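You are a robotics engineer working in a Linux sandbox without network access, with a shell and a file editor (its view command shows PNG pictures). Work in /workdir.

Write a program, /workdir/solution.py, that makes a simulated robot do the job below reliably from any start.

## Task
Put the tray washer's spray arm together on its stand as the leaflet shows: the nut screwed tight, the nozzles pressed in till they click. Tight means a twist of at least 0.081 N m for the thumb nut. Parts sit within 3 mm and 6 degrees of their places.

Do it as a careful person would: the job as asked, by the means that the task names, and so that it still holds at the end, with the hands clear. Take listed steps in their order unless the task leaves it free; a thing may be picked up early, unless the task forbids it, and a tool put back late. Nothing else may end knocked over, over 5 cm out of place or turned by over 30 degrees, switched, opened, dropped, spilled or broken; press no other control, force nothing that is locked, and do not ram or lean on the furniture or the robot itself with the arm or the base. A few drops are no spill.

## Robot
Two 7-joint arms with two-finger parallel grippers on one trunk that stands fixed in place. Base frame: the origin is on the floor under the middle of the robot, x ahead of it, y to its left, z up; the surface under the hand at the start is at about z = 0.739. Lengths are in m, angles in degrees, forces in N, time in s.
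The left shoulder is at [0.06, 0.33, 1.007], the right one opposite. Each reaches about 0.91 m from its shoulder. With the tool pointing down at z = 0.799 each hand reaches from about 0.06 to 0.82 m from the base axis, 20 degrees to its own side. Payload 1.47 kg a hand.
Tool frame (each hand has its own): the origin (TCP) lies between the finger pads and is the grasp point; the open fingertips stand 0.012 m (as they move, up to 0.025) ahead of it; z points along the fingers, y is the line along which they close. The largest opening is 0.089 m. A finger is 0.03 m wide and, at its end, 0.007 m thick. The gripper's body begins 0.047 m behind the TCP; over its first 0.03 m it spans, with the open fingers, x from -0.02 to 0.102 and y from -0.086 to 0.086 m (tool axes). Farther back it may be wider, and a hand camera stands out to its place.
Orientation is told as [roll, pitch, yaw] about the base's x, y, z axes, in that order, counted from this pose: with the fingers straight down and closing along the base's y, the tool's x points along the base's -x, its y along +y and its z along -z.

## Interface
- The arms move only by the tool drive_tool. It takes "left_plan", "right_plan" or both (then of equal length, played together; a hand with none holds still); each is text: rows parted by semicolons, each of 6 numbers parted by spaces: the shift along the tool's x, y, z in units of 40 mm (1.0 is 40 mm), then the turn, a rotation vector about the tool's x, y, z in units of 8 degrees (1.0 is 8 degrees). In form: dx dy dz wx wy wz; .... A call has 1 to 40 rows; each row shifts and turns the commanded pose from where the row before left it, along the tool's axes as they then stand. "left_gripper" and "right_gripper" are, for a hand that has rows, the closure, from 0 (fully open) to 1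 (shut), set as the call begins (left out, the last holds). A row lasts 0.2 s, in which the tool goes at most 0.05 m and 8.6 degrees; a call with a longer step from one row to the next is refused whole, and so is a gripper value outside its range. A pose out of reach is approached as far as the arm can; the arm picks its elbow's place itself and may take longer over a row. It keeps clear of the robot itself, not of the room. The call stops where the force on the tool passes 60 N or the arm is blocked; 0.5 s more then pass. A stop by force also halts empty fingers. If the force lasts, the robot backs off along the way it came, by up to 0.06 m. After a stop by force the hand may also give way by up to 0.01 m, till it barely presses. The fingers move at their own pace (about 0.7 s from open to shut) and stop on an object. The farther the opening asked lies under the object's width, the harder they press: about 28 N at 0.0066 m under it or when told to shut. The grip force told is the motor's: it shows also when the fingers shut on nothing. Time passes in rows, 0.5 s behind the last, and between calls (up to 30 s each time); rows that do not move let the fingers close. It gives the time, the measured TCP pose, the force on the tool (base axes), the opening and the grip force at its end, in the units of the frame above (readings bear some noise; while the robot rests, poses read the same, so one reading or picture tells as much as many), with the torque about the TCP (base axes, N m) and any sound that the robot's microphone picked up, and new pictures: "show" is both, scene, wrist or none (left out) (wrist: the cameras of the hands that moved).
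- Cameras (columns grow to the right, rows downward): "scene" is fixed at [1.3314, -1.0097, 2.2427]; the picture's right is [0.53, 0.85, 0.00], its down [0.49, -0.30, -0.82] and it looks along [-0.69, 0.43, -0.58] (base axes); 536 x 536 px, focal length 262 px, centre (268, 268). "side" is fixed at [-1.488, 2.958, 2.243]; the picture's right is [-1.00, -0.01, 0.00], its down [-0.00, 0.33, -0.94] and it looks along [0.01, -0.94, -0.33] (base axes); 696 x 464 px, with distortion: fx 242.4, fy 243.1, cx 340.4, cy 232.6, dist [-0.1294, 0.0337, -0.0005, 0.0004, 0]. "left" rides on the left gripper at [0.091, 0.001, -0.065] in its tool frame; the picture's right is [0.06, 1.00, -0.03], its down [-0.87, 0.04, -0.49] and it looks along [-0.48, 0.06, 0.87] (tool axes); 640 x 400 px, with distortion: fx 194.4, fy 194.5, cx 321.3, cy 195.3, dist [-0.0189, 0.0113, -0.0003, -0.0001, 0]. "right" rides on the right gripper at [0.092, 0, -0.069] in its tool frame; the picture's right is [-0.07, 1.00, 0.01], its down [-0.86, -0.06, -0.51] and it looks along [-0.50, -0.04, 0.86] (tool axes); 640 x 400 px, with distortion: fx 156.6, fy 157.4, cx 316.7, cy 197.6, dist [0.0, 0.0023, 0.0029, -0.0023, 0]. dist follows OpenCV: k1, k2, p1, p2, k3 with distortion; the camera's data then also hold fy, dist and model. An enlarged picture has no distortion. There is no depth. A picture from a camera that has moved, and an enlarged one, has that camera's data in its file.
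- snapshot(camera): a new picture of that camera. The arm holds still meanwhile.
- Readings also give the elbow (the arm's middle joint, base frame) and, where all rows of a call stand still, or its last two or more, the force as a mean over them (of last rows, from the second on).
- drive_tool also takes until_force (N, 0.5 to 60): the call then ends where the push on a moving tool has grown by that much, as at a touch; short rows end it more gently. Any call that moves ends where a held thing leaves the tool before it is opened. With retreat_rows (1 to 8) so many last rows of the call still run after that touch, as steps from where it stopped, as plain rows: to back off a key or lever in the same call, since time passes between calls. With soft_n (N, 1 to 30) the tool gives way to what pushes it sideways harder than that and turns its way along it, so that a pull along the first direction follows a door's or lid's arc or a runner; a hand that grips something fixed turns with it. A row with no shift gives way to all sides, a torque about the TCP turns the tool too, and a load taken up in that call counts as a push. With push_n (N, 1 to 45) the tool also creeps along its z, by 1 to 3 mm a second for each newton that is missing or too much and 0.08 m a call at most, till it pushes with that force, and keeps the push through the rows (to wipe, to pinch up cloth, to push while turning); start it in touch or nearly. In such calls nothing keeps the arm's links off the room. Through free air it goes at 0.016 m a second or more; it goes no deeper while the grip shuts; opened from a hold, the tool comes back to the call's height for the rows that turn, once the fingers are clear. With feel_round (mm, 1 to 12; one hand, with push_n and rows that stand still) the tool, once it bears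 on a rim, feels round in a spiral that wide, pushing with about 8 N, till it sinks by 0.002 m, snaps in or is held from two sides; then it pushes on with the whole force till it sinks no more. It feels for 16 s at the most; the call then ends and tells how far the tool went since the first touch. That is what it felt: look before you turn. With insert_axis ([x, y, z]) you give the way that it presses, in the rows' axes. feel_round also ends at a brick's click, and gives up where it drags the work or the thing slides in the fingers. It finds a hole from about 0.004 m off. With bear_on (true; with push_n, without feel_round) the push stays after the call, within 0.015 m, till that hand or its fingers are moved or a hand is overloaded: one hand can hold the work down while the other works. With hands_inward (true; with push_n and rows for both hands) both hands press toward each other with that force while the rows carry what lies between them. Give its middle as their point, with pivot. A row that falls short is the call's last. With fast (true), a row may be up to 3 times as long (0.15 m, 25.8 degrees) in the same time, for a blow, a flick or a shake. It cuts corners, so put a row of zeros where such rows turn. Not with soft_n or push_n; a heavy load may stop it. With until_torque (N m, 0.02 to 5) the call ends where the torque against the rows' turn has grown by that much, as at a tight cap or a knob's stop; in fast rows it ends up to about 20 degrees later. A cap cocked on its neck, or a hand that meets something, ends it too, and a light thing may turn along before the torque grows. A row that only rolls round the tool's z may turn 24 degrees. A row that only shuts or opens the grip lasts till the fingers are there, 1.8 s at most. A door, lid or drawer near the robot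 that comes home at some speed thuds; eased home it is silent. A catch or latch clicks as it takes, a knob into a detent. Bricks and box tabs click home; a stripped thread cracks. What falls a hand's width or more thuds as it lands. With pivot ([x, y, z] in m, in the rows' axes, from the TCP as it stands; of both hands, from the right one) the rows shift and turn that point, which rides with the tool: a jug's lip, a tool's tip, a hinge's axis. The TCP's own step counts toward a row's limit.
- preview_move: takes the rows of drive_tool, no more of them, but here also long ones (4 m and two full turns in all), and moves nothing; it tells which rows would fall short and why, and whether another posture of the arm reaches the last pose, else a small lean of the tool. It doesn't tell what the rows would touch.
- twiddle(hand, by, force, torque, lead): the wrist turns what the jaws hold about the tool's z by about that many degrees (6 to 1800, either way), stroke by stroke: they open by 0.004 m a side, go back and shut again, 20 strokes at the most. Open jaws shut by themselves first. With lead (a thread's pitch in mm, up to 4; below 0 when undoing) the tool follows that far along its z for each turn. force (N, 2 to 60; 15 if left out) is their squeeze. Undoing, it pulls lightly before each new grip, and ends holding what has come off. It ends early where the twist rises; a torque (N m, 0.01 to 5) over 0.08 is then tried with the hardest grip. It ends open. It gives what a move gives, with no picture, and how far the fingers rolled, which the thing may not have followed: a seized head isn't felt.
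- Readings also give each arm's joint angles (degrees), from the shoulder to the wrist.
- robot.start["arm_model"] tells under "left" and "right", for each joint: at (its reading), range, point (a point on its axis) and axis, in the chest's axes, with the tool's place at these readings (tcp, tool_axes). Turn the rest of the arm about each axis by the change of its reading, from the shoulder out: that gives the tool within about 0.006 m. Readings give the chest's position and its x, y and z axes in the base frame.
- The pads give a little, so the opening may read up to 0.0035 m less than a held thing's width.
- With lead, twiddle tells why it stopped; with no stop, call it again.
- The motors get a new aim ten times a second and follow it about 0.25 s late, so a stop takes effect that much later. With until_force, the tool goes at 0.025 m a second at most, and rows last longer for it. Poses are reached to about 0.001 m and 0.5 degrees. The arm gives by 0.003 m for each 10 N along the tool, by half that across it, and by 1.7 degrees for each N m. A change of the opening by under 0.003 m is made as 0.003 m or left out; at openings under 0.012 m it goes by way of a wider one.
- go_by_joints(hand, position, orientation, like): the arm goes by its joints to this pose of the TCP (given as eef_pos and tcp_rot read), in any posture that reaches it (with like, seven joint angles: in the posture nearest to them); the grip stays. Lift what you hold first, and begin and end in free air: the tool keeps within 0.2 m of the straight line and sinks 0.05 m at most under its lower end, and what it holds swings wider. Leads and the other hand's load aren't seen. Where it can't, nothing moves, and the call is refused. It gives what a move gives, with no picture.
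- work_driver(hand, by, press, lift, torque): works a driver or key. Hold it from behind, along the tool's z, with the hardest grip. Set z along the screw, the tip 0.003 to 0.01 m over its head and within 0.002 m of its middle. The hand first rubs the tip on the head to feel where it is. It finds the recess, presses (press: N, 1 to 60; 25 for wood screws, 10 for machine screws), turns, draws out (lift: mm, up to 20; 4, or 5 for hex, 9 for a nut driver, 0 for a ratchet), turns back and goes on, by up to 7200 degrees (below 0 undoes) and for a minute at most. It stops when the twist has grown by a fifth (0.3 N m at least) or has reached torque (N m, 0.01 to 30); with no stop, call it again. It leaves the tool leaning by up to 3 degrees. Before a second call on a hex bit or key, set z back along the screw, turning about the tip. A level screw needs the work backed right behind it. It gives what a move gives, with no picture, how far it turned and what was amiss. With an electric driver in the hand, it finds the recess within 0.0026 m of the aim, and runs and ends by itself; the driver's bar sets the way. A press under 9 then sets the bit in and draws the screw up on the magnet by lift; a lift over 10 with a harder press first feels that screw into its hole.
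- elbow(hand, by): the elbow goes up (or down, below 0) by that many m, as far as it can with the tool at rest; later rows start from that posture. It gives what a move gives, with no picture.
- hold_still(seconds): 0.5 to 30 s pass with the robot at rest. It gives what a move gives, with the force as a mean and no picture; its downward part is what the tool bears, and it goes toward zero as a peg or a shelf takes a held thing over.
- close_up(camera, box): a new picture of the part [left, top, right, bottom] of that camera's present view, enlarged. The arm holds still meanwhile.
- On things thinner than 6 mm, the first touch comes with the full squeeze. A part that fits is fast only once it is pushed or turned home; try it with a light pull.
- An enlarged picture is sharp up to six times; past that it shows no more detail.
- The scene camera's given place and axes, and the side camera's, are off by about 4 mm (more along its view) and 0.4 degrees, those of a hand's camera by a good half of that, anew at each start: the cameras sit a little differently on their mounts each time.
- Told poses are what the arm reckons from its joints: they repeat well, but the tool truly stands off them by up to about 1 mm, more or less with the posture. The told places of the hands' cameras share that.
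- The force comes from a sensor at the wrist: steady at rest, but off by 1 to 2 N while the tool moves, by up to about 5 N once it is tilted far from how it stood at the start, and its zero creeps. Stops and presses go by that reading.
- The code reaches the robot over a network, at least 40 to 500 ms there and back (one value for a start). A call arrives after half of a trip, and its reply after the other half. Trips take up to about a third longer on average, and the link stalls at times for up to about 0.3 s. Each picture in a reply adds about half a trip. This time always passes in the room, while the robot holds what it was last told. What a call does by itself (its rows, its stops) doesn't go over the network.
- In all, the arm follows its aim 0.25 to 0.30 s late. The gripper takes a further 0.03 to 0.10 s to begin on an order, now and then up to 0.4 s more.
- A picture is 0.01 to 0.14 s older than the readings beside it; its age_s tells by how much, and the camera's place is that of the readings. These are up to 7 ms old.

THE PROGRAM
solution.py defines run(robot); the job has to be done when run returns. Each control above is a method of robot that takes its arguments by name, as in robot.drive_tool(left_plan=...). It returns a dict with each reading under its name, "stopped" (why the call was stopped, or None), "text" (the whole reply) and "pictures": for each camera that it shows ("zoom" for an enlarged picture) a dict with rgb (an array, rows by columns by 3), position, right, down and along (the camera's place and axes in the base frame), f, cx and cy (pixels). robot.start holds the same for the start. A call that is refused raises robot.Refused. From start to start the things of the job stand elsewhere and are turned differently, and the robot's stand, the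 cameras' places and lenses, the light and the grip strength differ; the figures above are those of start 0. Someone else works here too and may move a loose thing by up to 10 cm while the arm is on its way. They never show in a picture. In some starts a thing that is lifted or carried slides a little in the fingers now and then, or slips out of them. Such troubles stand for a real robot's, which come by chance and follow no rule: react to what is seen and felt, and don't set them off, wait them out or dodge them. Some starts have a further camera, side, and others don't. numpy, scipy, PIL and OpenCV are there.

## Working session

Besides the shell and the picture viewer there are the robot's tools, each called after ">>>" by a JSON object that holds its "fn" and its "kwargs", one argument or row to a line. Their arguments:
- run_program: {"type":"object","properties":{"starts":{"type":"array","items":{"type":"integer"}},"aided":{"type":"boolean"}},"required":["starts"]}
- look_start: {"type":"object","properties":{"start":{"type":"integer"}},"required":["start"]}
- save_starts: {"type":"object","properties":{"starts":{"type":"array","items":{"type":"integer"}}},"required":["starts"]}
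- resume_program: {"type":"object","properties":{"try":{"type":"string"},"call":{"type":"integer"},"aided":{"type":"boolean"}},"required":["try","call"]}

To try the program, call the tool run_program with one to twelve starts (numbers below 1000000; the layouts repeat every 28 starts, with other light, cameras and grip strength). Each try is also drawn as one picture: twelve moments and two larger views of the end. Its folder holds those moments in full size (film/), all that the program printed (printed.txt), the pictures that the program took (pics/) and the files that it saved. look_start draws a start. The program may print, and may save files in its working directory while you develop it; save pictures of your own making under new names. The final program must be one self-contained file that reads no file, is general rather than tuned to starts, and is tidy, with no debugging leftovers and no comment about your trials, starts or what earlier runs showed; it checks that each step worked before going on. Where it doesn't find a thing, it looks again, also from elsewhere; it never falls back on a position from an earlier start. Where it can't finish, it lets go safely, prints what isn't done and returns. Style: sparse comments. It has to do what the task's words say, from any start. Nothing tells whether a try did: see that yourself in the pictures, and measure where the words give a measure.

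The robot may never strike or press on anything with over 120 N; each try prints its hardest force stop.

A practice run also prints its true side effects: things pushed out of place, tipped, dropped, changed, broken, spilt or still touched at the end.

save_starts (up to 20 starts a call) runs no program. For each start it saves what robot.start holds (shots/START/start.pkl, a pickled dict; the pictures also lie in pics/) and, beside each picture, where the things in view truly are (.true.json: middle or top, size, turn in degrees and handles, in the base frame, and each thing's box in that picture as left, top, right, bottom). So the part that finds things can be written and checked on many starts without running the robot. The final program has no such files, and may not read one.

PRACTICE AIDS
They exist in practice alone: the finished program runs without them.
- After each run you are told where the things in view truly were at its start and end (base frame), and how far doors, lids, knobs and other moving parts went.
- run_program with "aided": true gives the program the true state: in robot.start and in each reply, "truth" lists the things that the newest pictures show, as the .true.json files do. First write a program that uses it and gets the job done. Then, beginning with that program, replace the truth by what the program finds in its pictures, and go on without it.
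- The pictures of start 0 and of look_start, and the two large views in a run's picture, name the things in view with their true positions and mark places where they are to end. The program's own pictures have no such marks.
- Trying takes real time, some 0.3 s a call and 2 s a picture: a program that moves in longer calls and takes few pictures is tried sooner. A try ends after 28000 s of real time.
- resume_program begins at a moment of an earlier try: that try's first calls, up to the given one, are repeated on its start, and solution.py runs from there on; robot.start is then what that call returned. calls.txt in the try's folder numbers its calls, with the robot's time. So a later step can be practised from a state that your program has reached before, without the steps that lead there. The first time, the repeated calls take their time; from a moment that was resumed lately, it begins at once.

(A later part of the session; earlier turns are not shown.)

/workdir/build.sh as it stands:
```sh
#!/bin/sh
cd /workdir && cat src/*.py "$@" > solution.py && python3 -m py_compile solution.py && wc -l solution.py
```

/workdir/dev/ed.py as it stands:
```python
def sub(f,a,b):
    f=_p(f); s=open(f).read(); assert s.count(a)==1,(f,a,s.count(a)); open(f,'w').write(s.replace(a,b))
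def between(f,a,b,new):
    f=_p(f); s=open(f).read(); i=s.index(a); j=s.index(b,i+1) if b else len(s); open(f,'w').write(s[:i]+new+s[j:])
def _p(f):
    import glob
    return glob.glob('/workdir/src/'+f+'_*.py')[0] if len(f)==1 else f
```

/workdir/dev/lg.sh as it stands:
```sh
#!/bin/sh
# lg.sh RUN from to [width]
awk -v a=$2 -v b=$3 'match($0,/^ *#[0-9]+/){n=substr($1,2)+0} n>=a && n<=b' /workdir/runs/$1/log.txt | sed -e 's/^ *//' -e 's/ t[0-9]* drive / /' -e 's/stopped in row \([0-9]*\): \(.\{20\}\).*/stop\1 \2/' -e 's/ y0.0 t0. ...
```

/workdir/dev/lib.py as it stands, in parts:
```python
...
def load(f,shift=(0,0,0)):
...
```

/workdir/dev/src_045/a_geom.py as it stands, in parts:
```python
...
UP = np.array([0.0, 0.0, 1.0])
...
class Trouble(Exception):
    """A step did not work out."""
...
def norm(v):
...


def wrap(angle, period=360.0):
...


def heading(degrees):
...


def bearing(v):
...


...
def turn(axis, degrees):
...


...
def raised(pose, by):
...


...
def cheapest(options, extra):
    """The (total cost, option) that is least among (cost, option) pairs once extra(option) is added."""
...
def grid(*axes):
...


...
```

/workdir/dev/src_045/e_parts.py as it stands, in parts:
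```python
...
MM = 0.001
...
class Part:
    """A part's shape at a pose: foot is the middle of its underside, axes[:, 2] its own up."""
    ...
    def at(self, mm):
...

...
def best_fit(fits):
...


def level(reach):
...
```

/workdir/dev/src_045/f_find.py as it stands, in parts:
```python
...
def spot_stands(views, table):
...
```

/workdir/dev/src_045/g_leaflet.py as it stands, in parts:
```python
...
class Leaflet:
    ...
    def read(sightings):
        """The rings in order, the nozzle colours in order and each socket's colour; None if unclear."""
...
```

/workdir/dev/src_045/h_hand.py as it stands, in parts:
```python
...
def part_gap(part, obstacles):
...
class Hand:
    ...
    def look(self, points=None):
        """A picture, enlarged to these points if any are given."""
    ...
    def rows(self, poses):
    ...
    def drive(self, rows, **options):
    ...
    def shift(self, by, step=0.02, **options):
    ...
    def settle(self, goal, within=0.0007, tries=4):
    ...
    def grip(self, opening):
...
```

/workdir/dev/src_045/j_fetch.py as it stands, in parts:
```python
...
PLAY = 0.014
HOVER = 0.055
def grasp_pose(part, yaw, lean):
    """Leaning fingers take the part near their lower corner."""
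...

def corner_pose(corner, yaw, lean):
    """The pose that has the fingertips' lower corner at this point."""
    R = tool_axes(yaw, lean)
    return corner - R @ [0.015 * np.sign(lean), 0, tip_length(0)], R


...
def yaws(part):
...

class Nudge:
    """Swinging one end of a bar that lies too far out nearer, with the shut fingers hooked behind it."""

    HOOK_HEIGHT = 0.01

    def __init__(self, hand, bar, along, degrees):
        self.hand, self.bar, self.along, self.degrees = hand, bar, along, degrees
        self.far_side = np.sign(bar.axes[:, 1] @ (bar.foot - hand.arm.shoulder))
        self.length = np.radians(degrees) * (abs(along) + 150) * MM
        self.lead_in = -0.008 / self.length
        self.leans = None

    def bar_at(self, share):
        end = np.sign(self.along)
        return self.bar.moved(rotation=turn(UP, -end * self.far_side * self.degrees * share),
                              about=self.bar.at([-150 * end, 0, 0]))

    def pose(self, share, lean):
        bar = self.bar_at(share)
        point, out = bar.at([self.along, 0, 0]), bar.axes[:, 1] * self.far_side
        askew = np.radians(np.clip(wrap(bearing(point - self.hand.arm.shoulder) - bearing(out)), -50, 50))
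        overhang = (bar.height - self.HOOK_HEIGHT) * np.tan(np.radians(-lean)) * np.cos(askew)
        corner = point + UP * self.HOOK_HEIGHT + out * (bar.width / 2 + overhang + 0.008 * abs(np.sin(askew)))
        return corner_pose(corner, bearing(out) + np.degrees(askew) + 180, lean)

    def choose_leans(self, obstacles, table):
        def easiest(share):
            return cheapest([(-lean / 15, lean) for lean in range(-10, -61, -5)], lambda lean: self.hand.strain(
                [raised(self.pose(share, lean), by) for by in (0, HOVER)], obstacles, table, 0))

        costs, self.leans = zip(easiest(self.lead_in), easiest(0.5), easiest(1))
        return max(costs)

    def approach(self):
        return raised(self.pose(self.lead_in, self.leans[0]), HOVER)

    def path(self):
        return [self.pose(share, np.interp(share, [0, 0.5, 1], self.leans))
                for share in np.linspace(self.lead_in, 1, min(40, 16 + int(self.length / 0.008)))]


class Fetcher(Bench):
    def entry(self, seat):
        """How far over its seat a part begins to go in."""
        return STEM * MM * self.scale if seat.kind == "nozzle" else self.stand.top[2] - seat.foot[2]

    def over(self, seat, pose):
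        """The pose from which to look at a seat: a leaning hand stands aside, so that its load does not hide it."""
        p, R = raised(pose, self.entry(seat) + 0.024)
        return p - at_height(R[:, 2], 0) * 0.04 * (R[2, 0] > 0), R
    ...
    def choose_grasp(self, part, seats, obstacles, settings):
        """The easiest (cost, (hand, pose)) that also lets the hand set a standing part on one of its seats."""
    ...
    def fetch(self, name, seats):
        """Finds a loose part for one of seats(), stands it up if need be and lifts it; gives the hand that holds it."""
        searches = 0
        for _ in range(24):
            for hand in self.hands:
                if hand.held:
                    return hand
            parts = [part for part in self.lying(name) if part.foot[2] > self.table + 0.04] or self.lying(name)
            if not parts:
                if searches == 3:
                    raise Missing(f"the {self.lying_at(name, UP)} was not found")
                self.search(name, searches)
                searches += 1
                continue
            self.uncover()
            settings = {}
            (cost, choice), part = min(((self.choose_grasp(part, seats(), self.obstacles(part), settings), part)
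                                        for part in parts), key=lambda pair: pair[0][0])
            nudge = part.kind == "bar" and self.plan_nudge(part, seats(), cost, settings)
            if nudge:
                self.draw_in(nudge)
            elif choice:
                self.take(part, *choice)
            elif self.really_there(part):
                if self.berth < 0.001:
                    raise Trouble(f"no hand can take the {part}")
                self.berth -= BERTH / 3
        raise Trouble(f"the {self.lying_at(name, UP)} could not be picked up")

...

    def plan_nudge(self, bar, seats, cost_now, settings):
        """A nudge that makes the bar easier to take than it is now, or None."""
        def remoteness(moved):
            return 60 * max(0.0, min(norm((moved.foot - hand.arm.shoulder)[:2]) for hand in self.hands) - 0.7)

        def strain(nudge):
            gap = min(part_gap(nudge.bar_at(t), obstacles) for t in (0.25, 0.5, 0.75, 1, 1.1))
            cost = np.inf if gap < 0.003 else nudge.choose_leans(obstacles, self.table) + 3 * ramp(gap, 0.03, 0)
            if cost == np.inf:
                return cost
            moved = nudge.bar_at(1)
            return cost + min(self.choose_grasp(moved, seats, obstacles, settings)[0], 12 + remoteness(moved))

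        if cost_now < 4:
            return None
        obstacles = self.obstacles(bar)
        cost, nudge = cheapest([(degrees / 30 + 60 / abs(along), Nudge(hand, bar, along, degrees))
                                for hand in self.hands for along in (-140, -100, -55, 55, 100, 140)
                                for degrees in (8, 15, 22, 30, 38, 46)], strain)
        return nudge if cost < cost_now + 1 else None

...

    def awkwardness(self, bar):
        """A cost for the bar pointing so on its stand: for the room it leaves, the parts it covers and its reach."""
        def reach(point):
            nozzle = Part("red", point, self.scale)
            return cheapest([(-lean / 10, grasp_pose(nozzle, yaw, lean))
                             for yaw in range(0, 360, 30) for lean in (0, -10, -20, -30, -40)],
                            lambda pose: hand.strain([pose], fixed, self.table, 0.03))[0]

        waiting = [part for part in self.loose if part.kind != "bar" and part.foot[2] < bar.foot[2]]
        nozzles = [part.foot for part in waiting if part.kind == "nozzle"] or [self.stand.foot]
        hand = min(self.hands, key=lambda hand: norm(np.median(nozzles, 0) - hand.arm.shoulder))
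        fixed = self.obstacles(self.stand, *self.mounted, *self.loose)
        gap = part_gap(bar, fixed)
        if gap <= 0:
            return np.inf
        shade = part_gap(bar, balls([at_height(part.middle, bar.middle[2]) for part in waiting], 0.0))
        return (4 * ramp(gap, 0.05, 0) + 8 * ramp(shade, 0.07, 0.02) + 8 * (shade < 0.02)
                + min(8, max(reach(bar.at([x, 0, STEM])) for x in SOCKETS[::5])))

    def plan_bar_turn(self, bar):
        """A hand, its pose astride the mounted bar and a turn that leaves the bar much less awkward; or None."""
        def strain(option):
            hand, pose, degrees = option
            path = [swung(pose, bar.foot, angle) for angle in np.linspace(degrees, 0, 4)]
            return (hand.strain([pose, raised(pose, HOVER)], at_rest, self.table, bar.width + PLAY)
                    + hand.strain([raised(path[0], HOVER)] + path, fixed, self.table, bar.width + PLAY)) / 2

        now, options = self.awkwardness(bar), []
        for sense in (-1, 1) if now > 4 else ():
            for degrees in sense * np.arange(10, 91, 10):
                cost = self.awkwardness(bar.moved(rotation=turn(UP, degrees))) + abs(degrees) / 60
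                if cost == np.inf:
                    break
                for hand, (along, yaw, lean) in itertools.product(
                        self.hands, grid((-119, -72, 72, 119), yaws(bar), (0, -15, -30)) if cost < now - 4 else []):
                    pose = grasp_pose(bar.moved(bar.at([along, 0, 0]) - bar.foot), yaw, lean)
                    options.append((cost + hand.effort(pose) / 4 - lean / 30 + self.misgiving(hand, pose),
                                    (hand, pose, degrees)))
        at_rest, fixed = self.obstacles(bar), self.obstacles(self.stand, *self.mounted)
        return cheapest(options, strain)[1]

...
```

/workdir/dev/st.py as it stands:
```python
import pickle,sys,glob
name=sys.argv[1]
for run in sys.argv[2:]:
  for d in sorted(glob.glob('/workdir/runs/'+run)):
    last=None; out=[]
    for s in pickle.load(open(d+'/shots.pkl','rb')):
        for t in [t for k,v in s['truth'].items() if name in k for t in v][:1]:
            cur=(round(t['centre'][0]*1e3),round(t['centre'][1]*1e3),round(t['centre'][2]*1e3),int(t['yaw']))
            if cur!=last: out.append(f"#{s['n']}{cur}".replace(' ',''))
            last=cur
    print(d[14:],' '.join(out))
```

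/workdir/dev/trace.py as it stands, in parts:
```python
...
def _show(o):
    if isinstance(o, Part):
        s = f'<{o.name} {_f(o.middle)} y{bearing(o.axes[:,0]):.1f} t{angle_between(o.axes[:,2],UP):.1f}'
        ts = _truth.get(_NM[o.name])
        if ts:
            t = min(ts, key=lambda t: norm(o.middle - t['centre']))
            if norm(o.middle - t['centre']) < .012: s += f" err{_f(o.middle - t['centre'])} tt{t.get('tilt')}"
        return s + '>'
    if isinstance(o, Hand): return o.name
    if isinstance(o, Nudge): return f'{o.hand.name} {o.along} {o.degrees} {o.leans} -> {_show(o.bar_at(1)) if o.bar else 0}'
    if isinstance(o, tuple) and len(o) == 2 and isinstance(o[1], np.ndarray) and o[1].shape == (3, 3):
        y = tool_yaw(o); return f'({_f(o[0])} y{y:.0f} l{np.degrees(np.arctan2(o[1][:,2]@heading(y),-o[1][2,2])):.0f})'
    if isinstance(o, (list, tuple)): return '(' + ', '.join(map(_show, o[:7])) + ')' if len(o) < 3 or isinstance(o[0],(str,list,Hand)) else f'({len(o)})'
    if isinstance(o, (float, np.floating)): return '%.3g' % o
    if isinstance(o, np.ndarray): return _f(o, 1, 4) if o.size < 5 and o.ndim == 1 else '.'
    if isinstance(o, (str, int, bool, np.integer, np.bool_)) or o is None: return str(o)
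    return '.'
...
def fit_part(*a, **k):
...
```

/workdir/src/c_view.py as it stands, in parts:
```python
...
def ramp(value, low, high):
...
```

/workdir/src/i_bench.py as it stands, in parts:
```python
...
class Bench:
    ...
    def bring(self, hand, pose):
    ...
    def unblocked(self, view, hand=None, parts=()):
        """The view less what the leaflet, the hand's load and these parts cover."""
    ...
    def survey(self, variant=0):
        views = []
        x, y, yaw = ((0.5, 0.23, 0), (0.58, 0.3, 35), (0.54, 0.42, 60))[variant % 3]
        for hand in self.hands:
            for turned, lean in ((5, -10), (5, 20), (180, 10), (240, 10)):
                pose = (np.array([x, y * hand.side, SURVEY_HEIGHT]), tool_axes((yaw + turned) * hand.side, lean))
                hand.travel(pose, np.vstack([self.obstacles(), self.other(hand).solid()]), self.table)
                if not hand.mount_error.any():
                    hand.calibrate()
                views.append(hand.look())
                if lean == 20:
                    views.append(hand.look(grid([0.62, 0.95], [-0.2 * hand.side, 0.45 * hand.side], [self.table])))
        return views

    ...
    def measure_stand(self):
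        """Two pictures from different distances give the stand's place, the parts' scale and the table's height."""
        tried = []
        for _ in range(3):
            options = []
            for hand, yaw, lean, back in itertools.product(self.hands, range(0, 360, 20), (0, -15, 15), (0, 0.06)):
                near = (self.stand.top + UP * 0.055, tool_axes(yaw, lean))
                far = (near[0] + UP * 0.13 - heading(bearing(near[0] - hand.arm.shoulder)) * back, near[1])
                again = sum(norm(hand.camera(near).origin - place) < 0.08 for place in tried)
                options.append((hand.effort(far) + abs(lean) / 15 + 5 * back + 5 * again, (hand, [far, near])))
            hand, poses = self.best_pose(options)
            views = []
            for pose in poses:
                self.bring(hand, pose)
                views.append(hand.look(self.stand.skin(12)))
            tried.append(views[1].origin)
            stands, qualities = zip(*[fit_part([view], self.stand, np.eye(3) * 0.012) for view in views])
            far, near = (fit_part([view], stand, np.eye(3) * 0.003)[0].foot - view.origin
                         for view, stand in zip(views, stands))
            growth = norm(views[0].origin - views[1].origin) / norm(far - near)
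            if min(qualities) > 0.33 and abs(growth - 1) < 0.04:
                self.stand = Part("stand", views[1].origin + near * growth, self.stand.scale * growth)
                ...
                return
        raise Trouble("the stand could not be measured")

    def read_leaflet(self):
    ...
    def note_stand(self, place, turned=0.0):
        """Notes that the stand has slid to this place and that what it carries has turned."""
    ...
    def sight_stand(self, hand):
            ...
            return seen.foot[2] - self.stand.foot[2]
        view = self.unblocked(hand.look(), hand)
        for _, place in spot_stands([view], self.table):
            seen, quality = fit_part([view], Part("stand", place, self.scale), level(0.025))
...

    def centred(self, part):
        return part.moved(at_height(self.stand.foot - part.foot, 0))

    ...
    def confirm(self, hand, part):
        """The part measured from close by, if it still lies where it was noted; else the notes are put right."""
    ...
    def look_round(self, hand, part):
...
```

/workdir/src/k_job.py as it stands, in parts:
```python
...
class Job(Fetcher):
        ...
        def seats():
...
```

>>> {"fn": "run_program", "kwargs": {
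  "starts": [60,73,74,75,77,78,80,81,83,96],
  "aided": true
}}

```text
start 60: the program ran to its end; ended at 1604 s after 1103 calls; force stops 0; side effects: none; picture: runs/050_start60/film.png
truly, at the start (base frame, m): spindle stand middle [0.652, 0.0, 0.796], turned 81.0 degrees; yellow bearing ring middle [0.652, -0.304, 0.753], turned 35.0 degrees; black bearing ring middle [0.558, -0.26, 0.753], turned 81.0 degrees; spray arm middle [0.794, -0.283, 0.758], turned 84.0 degrees; red nozzle middle [0.678, 0.218, 0.768], turned 4.0 degrees; blue nozzle middle [0.744, 0.25, 0.768], turned 114.0 degrees; blue nozzle middle [0.693, 0.266, 0.768], turned 19.0 degrees; blue nozzle middle [0.664, 0.171, 0.768], turned 126.0 degrees; blue nozzle middle [0.73, 0.203, 0.768], turned -21.0 degrees; red nozzle middle [0.715, 0.155, 0.768], turned -90.0 degrees; thumb nut middle [0.566, 0.128, 0.755], turned 98.0 degrees; leaflet middle [0.405, 0.083, 0.883], turned 84.0 degrees; descaling basin middle [0.522, 0.48, 0.79], turned 82.0 degrees; nozzle holder middle [0.704, 0.211, 0.756], turned 73.0 degrees
truly, at the end (base frame, m): spindle stand middle [0.652, 0.0, 0.796], turned 81.0 degrees; yellow bearing ring middle [0.652, -0.001, 0.796], turned 47.0 degrees; black bearing ring middle [0.652, -0.001, 0.826], turned 104.0 degrees; spray arm middle [0.652, -0.001, 0.811], turned -138.0 degrees; red nozzle middle [0.759, 0.095, 0.823], turned 92.0 degrees; blue nozzle middle [0.581, -0.064, 0.823], turned 152.0 degrees; blue nozzle middle [0.723, 0.063, 0.823], turned -32.0 degrees; blue nozzle middle [0.616, -0.033, 0.823], turned 90.0 degrees; blue nozzle middle [0.687, 0.031, 0.823], turned -64.0 degrees; red nozzle middle [0.545, -0.096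, 0.823], turned -153.0 degrees; thumb nut middle [0.652, 0.0, 0.839], turned -95.0 degrees; descaling basin middle [0.522, 0.48, 0.79], turned 82.0 degrees; citric acid box middle [0.345, -0.497, 0.772], turned 119.0 degrees
#48 the yellow ring has left the fingers
#239 the bar has left the fingers
#656 a blue nozzle did not click
#696 a blue nozzle did not click
#744 the red nozzle has left the fingers
#897 the red nozzle has left the fingers
#1035 a red nozzle did not click
The spray arm is assembled.

start 73: the program ran to its end; ended at 1668 s after 933 calls; force stops 1, the hardest at 60 N; side effects: none; picture: runs/050_start73/film.png
truly, at the start (base frame, m): spindle stand middle [0.683, 0.024, 0.792], turned 102.0 degrees; yellow bearing ring middle [0.704, -0.18, 0.749], turned 50.0 degrees; black bearing ring middle [0.65, -0.341, 0.749], turned 78.0 degrees; spray arm middle [0.875, -0.198, 0.754], turned 124.0 degrees; red nozzle middle [0.708, 0.271, 0.764], turned 176.0 degrees; blue nozzle middle [0.745, 0.239, 0.764], turned -17.0 degrees; blue nozzle middle [0.637, 0.264, 0.764], turned 64.0 degrees; blue nozzle middle [0.671, 0.303, 0.764], turned -142.0 degrees; blue nozzle middle [0.673, 0.232, 0.764], turned 69.0 degrees; red nozzle middle [0.71, 0.2, 0.764], turned -121.0 degrees; thumb nut middle [0.599, 0.186, 0.752], turned 78.0 degrees; leaflet middle [0.445, -0.016, 0.875], turned 87.0 degrees; descaling basin middle [0.355, 0.478, 0.788], turned 71.0 degrees
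truly, at the end (base frame, m): spindle stand middle [0.683, 0.024, 0.792], turned 102.0 degrees; yellow bearing ring middle [0.682, 0.024, 0.792], turned 80.0 degrees; black bearing ring middle [0.683, 0.024, 0.821], turned 112.0 degrees; spray arm middle [0.682, 0.024, 0.806], turned -130.0 degrees; red nozzle middle [0.592, -0.083, 0.819], turned 106.0 degrees; blue nozzle middle [0.622, -0.048, 0.819], turned -102.0 degrees; blue nozzle middle [0.742, 0.096, 0.819], turned 20.0 degrees; blue nozzle middle [0.712, 0.06, 0.819], turned 132.0 degrees; blue nozzle middle [0.652, -0.012, 0.819], turned -14.0 degrees; red nozzle middle [0.772, 0.132, 0.819], turned -94.0 degrees; thumb nut middle [0.683, 0.024, 0.834], turned 16.0 degrees; citric acid box middle [0.484, -0.547, 0.789], turned 48.0 degrees; descaling basin middle [0.355, 0.478, 0.788], turned 71.0 degrees
#271 the blue nozzle has left the fingers
#387 the blue nozzle has left the fingers
#507 the red nozzle has left the fingers
#621 the fingers missed the red nozzle
#707 the red nozzle has left the fingers
#849 the red nozzle missed its socket
The spray arm is assembled.

start 74: the program ran to its end; ended at 1209 s after 872 calls; force stops 0; side effects: none; picture: runs/050_start74/film.png
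truly, at the start (base frame, m): spindle stand middle [0.574, 0.046, 0.787], turned 73.0 degrees; yellow bearing ring middle [0.691, -0.186, 0.744], turned 66.0 degrees; black bearing ring middle [0.528, 0.21, 0.744], turned 122.0 degrees; spray arm middle [0.802, -0.108, 0.748], turned 77.0 degrees; red nozzle middle [0.67, 0.274, 0.759], turned -28.0 degrees; blue nozzle middle [0.699, 0.234, 0.759], turned 134.0 degrees; blue nozzle middle [0.627, 0.243, 0.759], turned 78.0 degrees; blue nozzle middle [0.641, 0.314, 0.759], turned 122.0 degrees; blue nozzle middle [0.656, 0.202, 0.759], turned -176.0 degrees; red nozzle middle [0.598, 0.283, 0.759], turned -8.0 degrees; thumb nut middle [0.69, -0.312, 0.746], turned 91.0 degrees; leaflet middle [0.319, 0.011, 0.861], turned 93.0 degrees; nozzle holder middle [0.649, 0.258, 0.747], turned 126.0 degrees; descaling basin middle [0.403, 0.517, 0.779], turned 66.0 degrees
truly, at the end (base frame, m): spindle stand middle [0.574, 0.046, 0.787], turned 73.0 degrees; yellow bearing ring middle [0.574, 0.046, 0.787], turned 96.0 degrees; black bearing ring middle [0.574, 0.046, 0.816], turned 113.0 degrees; spray arm middle [0.574, 0.046, 0.802], turned 142.0 degrees; red nozzle middle [0.461, 0.134, 0.814], turned -27.0 degrees; blue nozzle middle [0.537, 0.075, 0.814], turned -24.0 degrees; blue nozzle middle [0.612, 0.016, 0.814], turned 86.0 degrees; blue nozzle middle [0.499, 0.104, 0.815], turned -160.0 degrees; blue nozzle middle [0.65, -0.013, 0.814], turned -84.0 degrees; red nozzle middle [0.688, -0.042, 0.814], turned -75.0 degrees; thumb nut middle [0.574, 0.046, 0.83], turned -74.0 degrees; descaling basin middle [0.403, 0.517, 0.779], turned 66.0 degrees; citric acid box middle [0.275, -0.428, 0.765], turned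 67.0 degrees
#283 the blue nozzle has left the fingers
#356 the blue nozzle has left the fingers
#612 the red nozzle has left the fingers
#731 the red nozzle has left the fingers
The spray arm is assembled.

start 75: the program ran to its end; ended at 150 s after 94 calls; force stops 0; side effects: none; picture: runs/050_start75/film.png
truly, at the start (base frame, m): spindle stand middle [0.65, 0.046, 0.79], turned 103.0 degrees; yellow bearing ring middle [0.695, -0.165, 0.748], turned 104.0 degrees; black bearing ring middle [0.717, -0.239, 0.748], turned 74.0 degrees; spray arm middle [0.84, -0.056, 0.752], turned 86.0 degrees; red nozzle middle [0.682, 0.338, 0.762], turned 70.0 degrees; blue nozzle middle [0.788, 0.307, 0.762], turned 64.0 degrees; blue nozzle middle [0.716, 0.304, 0.762], turned -74.0 degrees; blue nozzle middle [0.751, 0.27, 0.762], turned 35.0 degrees; blue nozzle middle [0.753, 0.341, 0.762], turned 155.0 degrees; red nozzle middle [0.719, 0.375, 0.762], turned -122.0 degrees; thumb nut middle [0.581, 0.196, 0.75], turned 100.0 degrees; citric acid box middle [0.429, -0.456, 0.813], turned 0.0 degrees; descaling basin middle [0.452, 0.522, 0.785], turned 35.0 degrees; leaflet middle [0.406, -0.013, 0.882], turned 93.0 degrees; nozzle holder middle [0.735, 0.322, 0.751], turned 135.0 degrees
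truly, at the end (base frame, m): spindle stand middle [0.65, 0.046, 0.79], turned 103.0 degrees; yellow bearing ring middle [0.651, 0.046, 0.79], turned 119.0 degrees; black bearing ring middle [0.717, -0.239, 0.748], turned 74.0 degrees; spray arm middle [0.747, -0.017, 0.752], turned 50.0 degrees; red nozzle middle [0.682, 0.338, 0.762], turned 70.0 degrees; blue nozzle middle [0.716, 0.304, 0.762], turned -74.0 degrees; blue nozzle middle [0.751, 0.27, 0.762], turned 35.0 degrees; thumb nut middle [0.581, 0.196, 0.75], turned 100.0 degrees; citric acid box middle [0.429, -0.456, 0.813], turned 0.0 degrees; descaling basin middle [0.452, 0.522, 0.785], turned 35.0 degrees
#76 no hand can take the bar
#78 no hand can take the bar
#81 no hand can take the bar
#83 no hand can take the bar
#86 no hand can take the bar
#88 no hand can take the bar
#91 no hand can take the bar
#93 no hand can take the bar
Stopped: no hand can take the bar. Not done: putting on the bar, putting on the black ring, putting on the green nut, screwing the nut tight, pressing in a blue nozzle, pressing in a blue nozzle, pressing in a blue nozzle, pressing in a blue nozzle, pressing in a red nozzle, pressing in a red nozzle, trying the nut once more.

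start 77: the program ran to its end; ended at 1606 s after 1122 calls; force stops 0; side effects: none; picture: runs/050_start77/film.png
truly, at the start (base frame, m): spindle stand middle [0.573, 0.099, 0.78], turned 88.0 degrees; yellow bearing ring middle [0.687, -0.319, 0.737], turned 80.0 degrees; black bearing ring middle [0.537, -0.227, 0.737], turned 81.0 degrees; spray arm middle [0.856, -0.081, 0.742], turned 66.0 degrees; red nozzle middle [0.715, 0.303, 0.752], turned -19.0 degrees; blue nozzle middle [0.786, 0.292, 0.752], turned -4.0 degrees; blue nozzle middle [0.688, 0.343, 0.752], turned -90.0 degrees; blue nozzle middle [0.731, 0.373, 0.752], turned 112.0 degrees; blue nozzle middle [0.758, 0.333, 0.752], turned -16.0 degrees; red nozzle middle [0.743, 0.263, 0.752], turned -158.0 degrees; thumb nut middle [0.558, 0.238, 0.74], turned 101.0 degrees; leaflet middle [0.344, 0.005, 0.861], turned 98.0 degrees; descaling basin middle [0.326, 0.544, 0.779], turned 61.0 degrees
truly, at the end (base frame, m): spindle stand middle [0.573, 0.099, 0.78], turned 88.0 degrees; yellow bearing ring middle [0.574, 0.099, 0.78], turned 125.0 degrees; black bearing ring middle [0.574, 0.099, 0.809], turned 145.0 degrees; spray arm middle [0.574, 0.099, 0.794], turned 136.0 degrees; red nozzle middle [0.473, 0.197, 0.807], turned 91.0 degrees; blue nozzle middle [0.506, 0.164, 0.807], turned -150.0 degrees; blue nozzle middle [0.641, 0.034, 0.807], turned 76.0 degrees; blue nozzle middle [0.608, 0.067, 0.807], turned -51.0 degrees; blue nozzle middle [0.54, 0.132, 0.807], turned -3.0 degrees; red nozzle middle [0.675, 0.002, 0.807], turned 98.0 degrees; thumb nut middle [0.573, 0.099, 0.822], turned 0.0 degrees; descaling basin middle [0.326, 0.544, 0.779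], turned 61.0 degrees; citric acid box middle [0.347, -0.394, 0.756], turned 106.0 degrees
#102 the black ring has left the fingers
#257 the blue nozzle has left the fingers
#344 the blue nozzle has left the fingers
#410 the blue nozzle missed its socket
#521 a blue nozzle did not click
#623 the red nozzle has left the fingers
The spray arm is assembled.

start 78: the program ran to its end; ended at 1258 s after 927 calls; force stops 0; side effects: none; picture: runs/050_start78/film.png
truly, at the start (base frame, m): spindle stand middle [0.583, -0.082, 0.788], turned 82.0 degrees; yellow bearing ring middle [0.624, -0.33, 0.744], turned 68.0 degrees; black bearing ring middle [0.522, -0.29, 0.744], turned 111.0 degrees; spray arm middle [0.828, -0.228, 0.749], turned 91.0 degrees; red nozzle middle [0.655, 0.133, 0.759], turned 2.0 degrees; blue nozzle middle [0.687, 0.066, 0.759], turned -17.0 degrees; blue nozzle middle [0.673, 0.18, 0.759], turned 7.0 degrees; blue nozzle middle [0.705, 0.113, 0.759], turned -108.0 degrees; blue nozzle middle [0.724, 0.16, 0.759], turned 133.0 degrees; red nozzle middle [0.637, 0.086, 0.759], turned -116.0 degrees; thumb nut middle [0.566, 0.126, 0.747], turned 98.0 degrees; leaflet middle [0.381, 0.069, 0.864], turned 80.0 degrees; descaling basin middle [0.358, 0.401, 0.785], turned 124.0 degrees; citric acid box middle [0.318, -0.451, 0.764], turned 60.0 degrees; nozzle holder middle [0.68, 0.123, 0.748], turned 69.0 degrees
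truly, at the end (base frame, m): spindle stand middle [0.583, -0.082, 0.788], turned 82.0 degrees; yellow bearing ring middle [0.582, -0.082, 0.788], turned 96.0 degrees; black bearing ring middle [0.583, -0.082, 0.818], turned 56.0 degrees; spray arm middle [0.582, -0.082, 0.803], turned 49.0 degrees; red nozzle middle [0.488, -0.193, 0.816], turned -113.0 degrees; blue nozzle middle [0.551, -0.119, 0.816], turned -24.0 degrees; blue nozzle middle [0.613, -0.045, 0.816], turned 175.0 degrees; blue nozzle middle [0.645, -0.009, 0.816], turned 124.0 degrees; blue nozzle middle [0.519, -0.156, 0.816], turned 1.0 degrees; red nozzle middle [0.676, 0.028, 0.816], turned 91.0 degrees; thumb nut middle [0.583, -0.082, 0.832], turned -7.0 degrees; descaling basin middle [0.358, 0.401, 0.785], turned 124.0 degrees; citric acid box middle [0.318, -0.451, 0.764], turned 60.0 degrees
#228 the blue nozzle has left the fingers
#246 the fingers missed the blue nozzle
#325 the fingers missed the blue nozzle
#343 the fingers missed the blue nozzle
#363 the fingers missed the blue nozzle
#409 the fingers missed the blue nozzle
#428 the fingers missed the blue nozzle
#475 the fingers missed the blue nozzle
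#537 the blue nozzle has left the fingers
#675 the red nozzle has left the fingers
#807 the red nozzle has left the fingers
The spray arm is assembled.

start 80: the program ran to its end; ended at 922 s after 658 calls; force stops 0; side effects: none; picture: runs/050_start80/film.png
truly, at the start (base frame, m): spindle stand middle [0.569, -0.088, 0.789], turned 111.0 degrees; yellow bearing ring middle [0.587, -0.326, 0.747], turned 114.0 degrees; black bearing ring middle [0.635, -0.304, 0.747], turned 118.0 degrees; spray arm middle [0.852, -0.125, 0.751], turned 63.0 degrees; red nozzle middle [0.66, 0.227, 0.761], turned -35.0 degrees; blue nozzle middle [0.68, 0.119, 0.761], turned 110.0 degrees; blue nozzle middle [0.645, 0.181, 0.761], turned -132.0 degrees; blue nozzle middle [0.709, 0.211, 0.761], turned 133.0 degrees; blue nozzle middle [0.695, 0.165, 0.761], turned -42.0 degrees; red nozzle middle [0.63, 0.134, 0.761], turned -34.0 degrees; thumb nut middle [0.522, 0.171, 0.749], turned 68.0 degrees; leaflet middle [0.358, -0.023, 0.87], turned 87.0 degrees; descaling basin middle [0.358, 0.414, 0.786], turned 62.0 degrees
truly, at the end (base frame, m): spindle stand middle [0.569, -0.087, 0.789], turned 111.0 degrees; yellow bearing ring middle [0.569, -0.088, 0.789], turned 144.0 degrees; black bearing ring middle [0.569, -0.088, 0.818], turned 150.0 degrees; spray arm middle [0.568, -0.088, 0.804], turned 73.0 degrees; red nozzle middle [0.609, 0.046, 0.816], turned 37.0 degrees; blue nozzle middle [0.596, 0.001, 0.817], turned -164.0 degrees; blue nozzle middle [0.555, -0.132, 0.816], turned -131.0 degrees; blue nozzle middle [0.582, -0.043, 0.816], turned -142.0 degrees; blue nozzle middle [0.541, -0.177, 0.816], turned -16.0 degrees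; red nozzle middle [0.528, -0.222, 0.816], turned -17.0 degrees; thumb nut middle [0.569, -0.087, 0.831], turned -24.0 degrees; citric acid box middle [0.353, -0.448, 0.766], turned 64.0 degrees; descaling basin middle [0.358, 0.414, 0.786], turned 62.0 degrees
#113 the green nut has left the fingers
#281 the blue nozzle has left the fingers
#329 the blue nozzle has left the fingers
#408 the blue nozzle has left the fingers
#524 the blue nozzle missed its socket
The spray arm is assembled.

start 81: the program ran to its end; ended at 1093 s after 822 calls; force stops 0; side effects: none; picture: runs/050_start81/film.png
truly, at the start (base frame, m): spindle stand middle [0.575, -0.001, 0.788], turned 124.0 degrees; yellow bearing ring middle [0.54, -0.403, 0.743], turned 88.0 degrees; black bearing ring middle [0.66, -0.19, 0.743], turned 111.0 degrees; spray arm middle [0.765, -0.256, 0.748], turned 83.0 degrees; red nozzle middle [0.682, 0.234, 0.759], turned -22.0 degrees; blue nozzle middle [0.757, 0.223, 0.759], turned 61.0 degrees; blue nozzle middle [0.653, 0.277, 0.759], turned -177.0 degrees; blue nozzle middle [0.711, 0.192, 0.759], turned -155.0 degrees; blue nozzle middle [0.699, 0.308, 0.759], turned 119.0 degrees; red nozzle middle [0.728, 0.265, 0.759], turned 37.0 degrees; thumb nut middle [0.582, 0.203, 0.746], turned 119.0 degrees; leaflet middle [0.327, 0.036, 0.872], turned 92.0 degrees; citric acid box middle [0.297, -0.492, 0.762], turned 82.0 degrees; descaling basin middle [0.349, 0.504, 0.778], turned 84.0 degrees; nozzle holder middle [0.705, 0.25, 0.747], turned 124.0 degrees
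truly, at the end (base frame, m): spindle stand middle [0.576, -0.001, 0.788], turned 124.0 degrees; yellow bearing ring middle [0.575, -0.001, 0.788], turned 132.0 degrees; black bearing ring middle [0.575, -0.001, 0.819], turned 124.0 degrees; spray arm middle [0.575, -0.001, 0.804], turned 60.0 degrees; red nozzle middle [0.499, -0.129, 0.816], turned -7.0 degrees; blue nozzle middle [0.6, 0.042, 0.816], turned -2.0 degrees; blue nozzle middle [0.55, -0.044, 0.816], turned 125.0 degrees; blue nozzle middle [0.525, -0.086, 0.816], turned -172.0 degrees; blue nozzle middle [0.625, 0.085, 0.816], turned -25.0 degrees; red nozzle middle [0.65, 0.127, 0.816], turned -16.0 degrees; thumb nut middle [0.576, -0.001, 0.833], turned 179.0 degrees; descaling basin middle [0.349, 0.504, 0.778], turned 84.0 degrees; citric acid box middle [0.297, -0.492, 0.762], turned 82.0 degrees
#270 the blue nozzle has left the fingers
#346 the blue nozzle has left the fingers
#497 the blue nozzle has left the fingers
#698 the red nozzle has left the fingers
The spray arm is assembled.

start 83: the program ran to its end; ended at 63 s after 43 calls; force stops 0; side effects: none; picture: runs/050_start83/film.png
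truly, at the start (base frame, m): spindle stand middle [0.687, -0.005, 0.797], turned -83.0 degrees; black bearing ring middle [0.792, 0.299, 0.753], turned -119.0 degrees; yellow bearing ring middle [0.731, 0.197, 0.753], turned -126.0 degrees; spray arm middle [0.614, 0.309, 0.758], turned -94.0 degrees; red nozzle middle [0.643, -0.2, 0.768], turned 174.0 degrees; blue nozzle middle [0.552, -0.131, 0.768], turned 171.0 degrees; blue nozzle middle [0.622, -0.154, 0.768], turned -26.0 degrees; blue nozzle middle [0.601, -0.108, 0.768], turned 88.0 degrees; blue nozzle middle [0.573, -0.176, 0.768], turned 64.0 degrees; red nozzle middle [0.594, -0.222, 0.768], turned 170.0 degrees; thumb nut middle [0.76, -0.182, 0.756], turned -109.0 degrees; nozzle holder middle [0.597, -0.165, 0.757], turned -66.0 degrees
truly, at the end (base frame, m): spindle stand middle [0.646, 0.038, 0.797], turned -83.0 degrees; black bearing ring middle [0.792, 0.299, 0.753], turned -119.0 degrees; yellow bearing ring middle [0.731, 0.197, 0.753], turned -126.0 degrees; spray arm middle [0.614, 0.309, 0.758], turned -94.0 degrees; red nozzle middle [0.643, -0.2, 0.768], turned 174.0 degrees; blue nozzle middle [0.552, -0.131, 0.768], turned 171.0 degrees; blue nozzle middle [0.622, -0.154, 0.768], turned -26.0 degrees; blue nozzle middle [0.601, -0.108, 0.768], turned 88.0 degrees; blue nozzle middle [0.573, -0.176, 0.768], turned 64.0 degrees; red nozzle middle [0.594, -0.222, 0.768], turned 170.0 degrees; thumb nut middle [0.76, -0.182, 0.756], turned -109.0 degrees
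#42 the stand could not be measured
Stopped: the stand could not be measured. Not done: the whole assembly.

start 96: the program ran to its end; ended at 1168 s after 877 calls; force stops 0; side effects: none; picture: runs/050_start96/film.png
truly, at the start (base frame, m): spindle stand middle [0.6, -0.02, 0.797], turned 83.0 degrees; yellow bearing ring middle [0.652, -0.132, 0.753], turned 80.0 degrees; black bearing ring middle [0.56, -0.29, 0.753], turned 85.0 degrees; spray arm middle [0.823, -0.132, 0.758], turned 84.0 degrees; red nozzle middle [0.593, 0.263, 0.768], turned -123.0 degrees; blue nozzle middle [0.535, 0.309, 0.768], turned -48.0 degrees; blue nozzle middle [0.53, 0.359, 0.768], turned -85.0 degrees; blue nozzle middle [0.584, 0.364, 0.768], turned -111.0 degrees; blue nozzle middle [0.589, 0.313, 0.768], turned -7.0 degrees; red nozzle middle [0.539, 0.258, 0.768], turned -51.0 degrees; thumb nut middle [0.452, 0.226, 0.755], turned 92.0 degrees; leaflet middle [0.395, -0.094, 0.886], turned 94.0 degrees; descaling basin middle [0.303, 0.427, 0.791], turned 44.0 degrees; nozzle holder middle [0.562, 0.311, 0.756], turned 95.0 degrees
truly, at the end (base frame, m): spindle stand middle [0.6, -0.019, 0.797], turned 83.0 degrees; yellow bearing ring middle [0.6, -0.02, 0.797], turned 98.0 degrees; black bearing ring middle [0.6, -0.02, 0.827], turned 40.0 degrees; spray arm middle [0.6, -0.02, 0.812], turned 82.0 degrees; red nozzle middle [0.621, 0.124, 0.825], turned 151.0 degrees; blue nozzle middle [0.614, 0.076, 0.825], turned -54.0 degrees; blue nozzle middle [0.585, -0.116, 0.825], turned -124.0 degrees; blue nozzle middle [0.607, 0.028, 0.825], turned -61.0 degrees; blue nozzle middle [0.593, -0.068, 0.825], turned -12.0 degrees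; red nozzle middle [0.578, -0.164, 0.825], turned -58.0 degrees; thumb nut middle [0.6, -0.019, 0.841], turned -146.0 degrees; citric acid box middle [0.297, -0.449, 0.79], turned 45.0 degrees; descaling basin middle [0.303, 0.427, 0.791], turned 44.0 degrees; nozzle holder middle [0.562, 0.311, 0.756], turned 95.0 degrees
#98 the black ring has left the fingers
#155 the black ring has left the fingers
#365 the blue nozzle has left the fingers
#686 the red nozzle has left the fingers
The spray arm is assembled.
```

```bash
cd /workdir; sh dev/lg.sh 050_start83 0 43 130 | grep -v " drive \| go_by\|snapshot\|^#[0-9]* [lr] " | head -14; python3 dev/st.py stand '050_start83' | cut -c1-300; echo; sh dev/lg.sh 050_start75 55 78 150 | grep -v "^#\|^fit" | head -24
```

```text
> explore 
> survey 0
#7 close_up l
#12 close_up l
#19 close_up r
#24 close_up r
= survey (10) 
fit <stand [687.7 -5.6 795.2] err[0.7 -0.6 -1.8] tt0> q0.55 s1.0165
> measure_stand 
#31 close_up r
#33 close_up r
fit <stand [687.7 -6.3 796.4]> q0.64 
fit <stand [693.4 -27.2 794.1]> q0.11 
fit <stand [687.7 -6.3 796.4]> q0.65 
050_start83 #7(687,-5,797,-83) #33(646,38,797,-83)

> thread bar False
> fetch bar .
> uncover 
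> plan_nudge <bar [842 -59 751.5] y85.5 t0.0 err[2 -3 -0.5] tt0> (13) inf .
= plan_nudge right -140 38 (-35, -10, -10) -> <bar [754 -20.7 751.5] y47.5 t0.0> 
> draw_in right -140 38 (-35, -10, -10) -> <bar [754 -20.7 751.5] y47.5 t0.0>
> confirm right <bar [842 -59 751.5] y85.5 t0.0 err[2 -3 -0.5] tt0>
= confirm <bar [840.3 -53.8 751.5] y85.7 t0.0 err[0.3 2.2 -0.5] tt0> 
> look_round right <bar [840.3 -53.8 751.5] y85.7 t0.0 err[0.3 2.2 -0.5] tt0>
> take_stock (.) . (bar)
> uncover 
> plan_nudge <bar [718.3 -51.8 751.5] y49.5 t0.0> (13) 5.54 .
> take <bar [718.3 -51.8 751.5] y49.5 t0.0> right ([718.1 -52 772.1] y-130 l-10)
> confirm right <bar [718.3 -51.8 751.5] y49.5 t0.0>
> uncover 
> plan_nudge <bar [747.4 -17 751.5] y49.5 t0.0 err[0.4 0 -0.5] tt0> (13) inf .
> really_there <bar [747.4 -17 751.5] y49.5 t0.0 err[0.4 0 -0.5] tt0>
> go_and_look [0.7474 -0.017 0.7607]
= go_and_look right 
> confirm right <bar [747.4 -17 751.5] y49.5 t0.0 err[0.4 0 -0.5] tt0>
= confirm <bar [747 -16.9 751.5] y49.5 t0.0 err[0 0.1 -0.5] tt0> 
= really_there True 
> uncover 
> plan_nudge <bar [747 -16.9 751.5] y49.5 t0.0 err[0 0.1 -0.5] tt0> (13) inf .
```

```bash
cd /workdir
cat > /tmp/e.py <<'EOF'
exec(open('/workdir/dev/ed.py').read())
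between('i','''        view = self.unblocked(hand.look(), hand)
        for _, place in spot_stands([view]''','    def centred(','''        self.seek_stand(hand)
        raise Trouble("the stand is not where it was")

    def seek_stand(self, hand):
        """Looks for the stand from where this hand is, then from all round."""
        def spotted(views):
            seen, quality = best_fit(fit_part(views, Part("stand", place, self.stand.scale), level(0.025))
                                     for _, place in spot_stands(views, self.table))
            return seen if quality > 0.3 else None

        seen = spotted([self.unblocked(hand.look(), hand)]) or spotted([self.unblocked(view) for view in self.survey()])
        if seen:
            self.note_stand(seen.foot)

''')
sub('i','''                return
        raise Trouble("the stand could not be measured")''','''                return
            self.seek_stand(hand)
        raise Trouble("the stand could not be measured")''')
sub('i','''        tried = []
        for _ in range(3):''','''        tried = []
        for _ in range(4):''')
sub('i','if not hand.mount_error.any():','if not hand.mount_error.any() and not hand.held:')

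between('j','class Nudge:','class Fetcher','''class Nudge:
    """Swinging one end of a bar that lies too far out nearer, with the shut fingers hooked behind it."""

    HOOK_HEIGHT = 0.01

    def __init__(self, hand, bar, along, degrees):
        self.hand, self.bar, self.along, self.degrees = hand, bar, along, degrees
        self.far_side = np.sign(bar.axes[:, 1] @ (bar.foot - hand.arm.shoulder))
        self.length = np.radians(degrees) * (abs(along) + 150) * MM
        self.lead_in = -0.008 / self.length
        self.opening, self.leans = 0, None

    def bar_at(self, share):
        end = np.sign(self.along)
        return self.bar.moved(rotation=turn(UP, -end * self.far_side * self.degrees * share),
                              about=self.bar.at([-150 * end, 0, 0]))

    def pose(self, share, lean):
        bar = self.bar_at(share)
        point, out = bar.at([self.along, 0, 0]), bar.axes[:, 1] * self.far_side
        askew = np.radians(np.clip(wrap(bearing(point - self.hand.arm.shoulder) - bearing(out)), -50, 50))
        overhang = (bar.height - self.HOOK_HEIGHT) * np.tan(np.radians(-lean)) * np.cos(askew)
        corner = point + UP * self.HOOK_HEIGHT + out * (bar.width / 2 + overhang + 0.008 * abs(np.sin(askew)))
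        return corner_pose(corner, bearing(out) + np.degrees(askew) + 180, lean)

    def plan(self, obstacles, table):
        def easiest(share):
            return cheapest([(-lean / 15, lean) for lean in range(-10, -61, -5)], lambda lean: self.hand.strain(
                [raised(self.pose(share, lean), by) for by in (0, HOVER)], obstacles, table, 0))

        costs, self.leans = zip(easiest(self.lead_in), easiest(0.5), easiest(1))
        return max(costs)

    def path(self):
        return [self.pose(share, np.interp(share, [0, 0.5, 1], self.leans))
                for share in np.linspace(self.lead_in, 1, min(40, 16 + int(self.length / 0.008)))]


class Drag:
    """Sliding a bar whose middle cannot be gripped over the table, held near one end."""

    def __init__(self, hand, bar, way, length):
        self.hand, self.bar, self.way, self.length = hand, bar, way, length
        self.opening, self.grasp = bar.width + PLAY, None

    def bar_at(self, share):
        return self.bar.moved(self.bar.axes @ heading(self.way) * self.length * share)

    def pose(self, share, grasp):
        return astride(self.bar_at(share), *grasp)

    def plan(self, obstacles, table):
        cost, self.grasp = cheapest(
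            [(abs(along) / 100 - lean / 15, (along, yaw, lean))
             for along, yaw, lean in grid((-140, -95, -50, 50, 95, 140), (0, 180), (0, -15, -30, -45))],
            lambda grasp: self.hand.strain([raised(self.pose(share, grasp), by) for by in (0, HOVER) for share in (0, 1, 0.5)],
                                           obstacles, table, self.opening))
        return cost

    def path(self):
        return [raised(self.pose(share, self.grasp), 0.001 * (share > 0)) for share in np.linspace(0, 1, 16)]


''')
sub('j','''def corner_pose(''','''def astride(bar, along, yaw, lean):
    return grasp_pose(bar.moved(bar.at([along, 0, 0]) - bar.foot), bearing(bar.axes[:, 0]) + yaw, lean)


def corner_pose(''')
sub('j','''grid((-119, -72, 72, 119), yaws(bar), (0, -15, -30)) if cost < now - 4 else []):
                    pose = grasp_pose(bar.moved(bar.at([along, 0, 0]) - bar.foot), yaw, lean)''','''grid((-119, -72, 72, 119), (0, 180), (0, -15, -30)) if cost < now - 4 else []):
                    pose = astride(bar, along, yaw, lean)''')
between('j','    def plan_nudge(','    def awkwardness(','''    def plan_slide(self, bar, seats, cost_now, settings):
        """A nudge or drag that makes the bar easier to take than it is now, or None."""
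        def remoteness(moved):
            return 60 * max(0.0, min(norm((moved.foot - hand.arm.shoulder)[:2]) for hand in self.hands) - 0.7)

        def strain(slide):
            gap = min(part_gap(slide.bar_at(t), obstacles) for t in (0.25, 0.5, 0.75, 1, 1.1))
            cost = np.inf if gap < least_gap else slide.plan(obstacles, self.table) + 3 * ramp(gap, 0.03, 0)
            if cost == np.inf:
                return cost
            moved = slide.bar_at(1)
            return cost + min(self.choose_grasp(moved, seats, obstacles, settings)[0], 12 + remoteness(moved))

        if cost_now < 4:
            return None
        obstacles = self.obstacles(bar)
        least_gap = min(0.003, part_gap(bar, obstacles) - 0.001)
        nudges = [(degrees / 30 + 60 / abs(along), Nudge(hand, bar, along, degrees)) for hand in self.hands
                  for along in (-140, -100, -55, 55, 100, 140) for degrees in (8, 15, 22, 30, 38, 46)]
        drags = [(2 + 5 * length, Drag(hand, bar, way, length)) for hand in self.hands
                 for way in range(0, 360, 30) for length in (0.03, 0.06, 0.1, 0.15)]
        cost, slide = cheapest(nudges + drags, strain)
        return slide if cost < cost_now + 1 else None

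    def draw_in(self, slide):
        hand = slide.hand
        hand.grip(slide.opening)
        self.bring(hand, raised(slide.path()[0], HOVER))
        slide.bar = self.confirm(hand, slide.bar)
        if slide.bar:
            path = slide.path()
            hand.settle(raised(path[0], 0.025), 0.002)
            blocked = hand.shift(path[0][0] - hand.pose[0], 0.004, until_force=6)["stopped"]
            if not blocked:
                hand.grip(0)
                blocked = hand.drive(hand.rows(path[1:]), until_force=12)["stopped"]
                hand.grip(slide.opening)
            hand.shift(UP * HOVER)
            self.look_round(hand, slide.bar)
            if blocked:
                raise Trouble("the bar could not be drawn nearer")

''')
sub('j','''            nudge = part.kind == "bar" and self.plan_nudge(part, seats(), cost, settings)
            if nudge:
                self.draw_in(nudge)''','''            slide = part.kind == "bar" and self.plan_slide(part, seats(), cost, settings)
            if slide:
                self.draw_in(slide)''')
sub('dev/trace.py',"    if isinstance(o, Nudge):","    if isinstance(o, Drag): return f'drag {o.hand.name} {o.way} {o.length} {np.array(o.grasp)} -> {_show(o.bar_at(1)) if o.bar else 0}'\n    if isinstance(o, Nudge):")
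EOF
python3 /tmp/e.py && ./build.sh dev/trace.py && python3 - <<'EOF'
import json
T=json.load(open('/workdir/shots/1012/pics/000_scene.true.json')); T=T if isinstance(T,list) else T.get('things') or list(T.values())[0]
for t in T:
    if t['name'] in('leaflet','descaling basin','citric acid box','nozzle holder','spindle stand','spray arm'): print({k:v for k,v in t.items() if k!='box'})
EOF
```

```text
2178 solution.py
{'name': 'spindle stand', 'centre': [0.652, 0.0, 0.796], 'size': [0.172, 0.172, 0.097], 'yaw': 81.0, 'tilt': 0, 'foot_top_z': [0.748, 0.845]}
{'name': 'spray arm', 'centre': [0.794, -0.283, 0.758], 'size': [0.344, 0.035, 0.02], 'yaw': 84.0, 'tilt': 0, 'foot_top_z': [0.748, 0.767]}
{'name': 'leaflet', 'centre': [0.405, 0.083, 0.883], 'size': [0.429, 0.197, 0.271], 'yaw': 84.0, 'tilt': 0, 'foot_top_z': [0.748, 1.019]}
{'name': 'descaling basin', 'centre': [0.522, 0.48, 0.79], 'size': [0.212, 0.212, 0.084], 'yaw': 82.0, 'tilt': 0, 'foot_top_z': [0.748, 0.832]}
```

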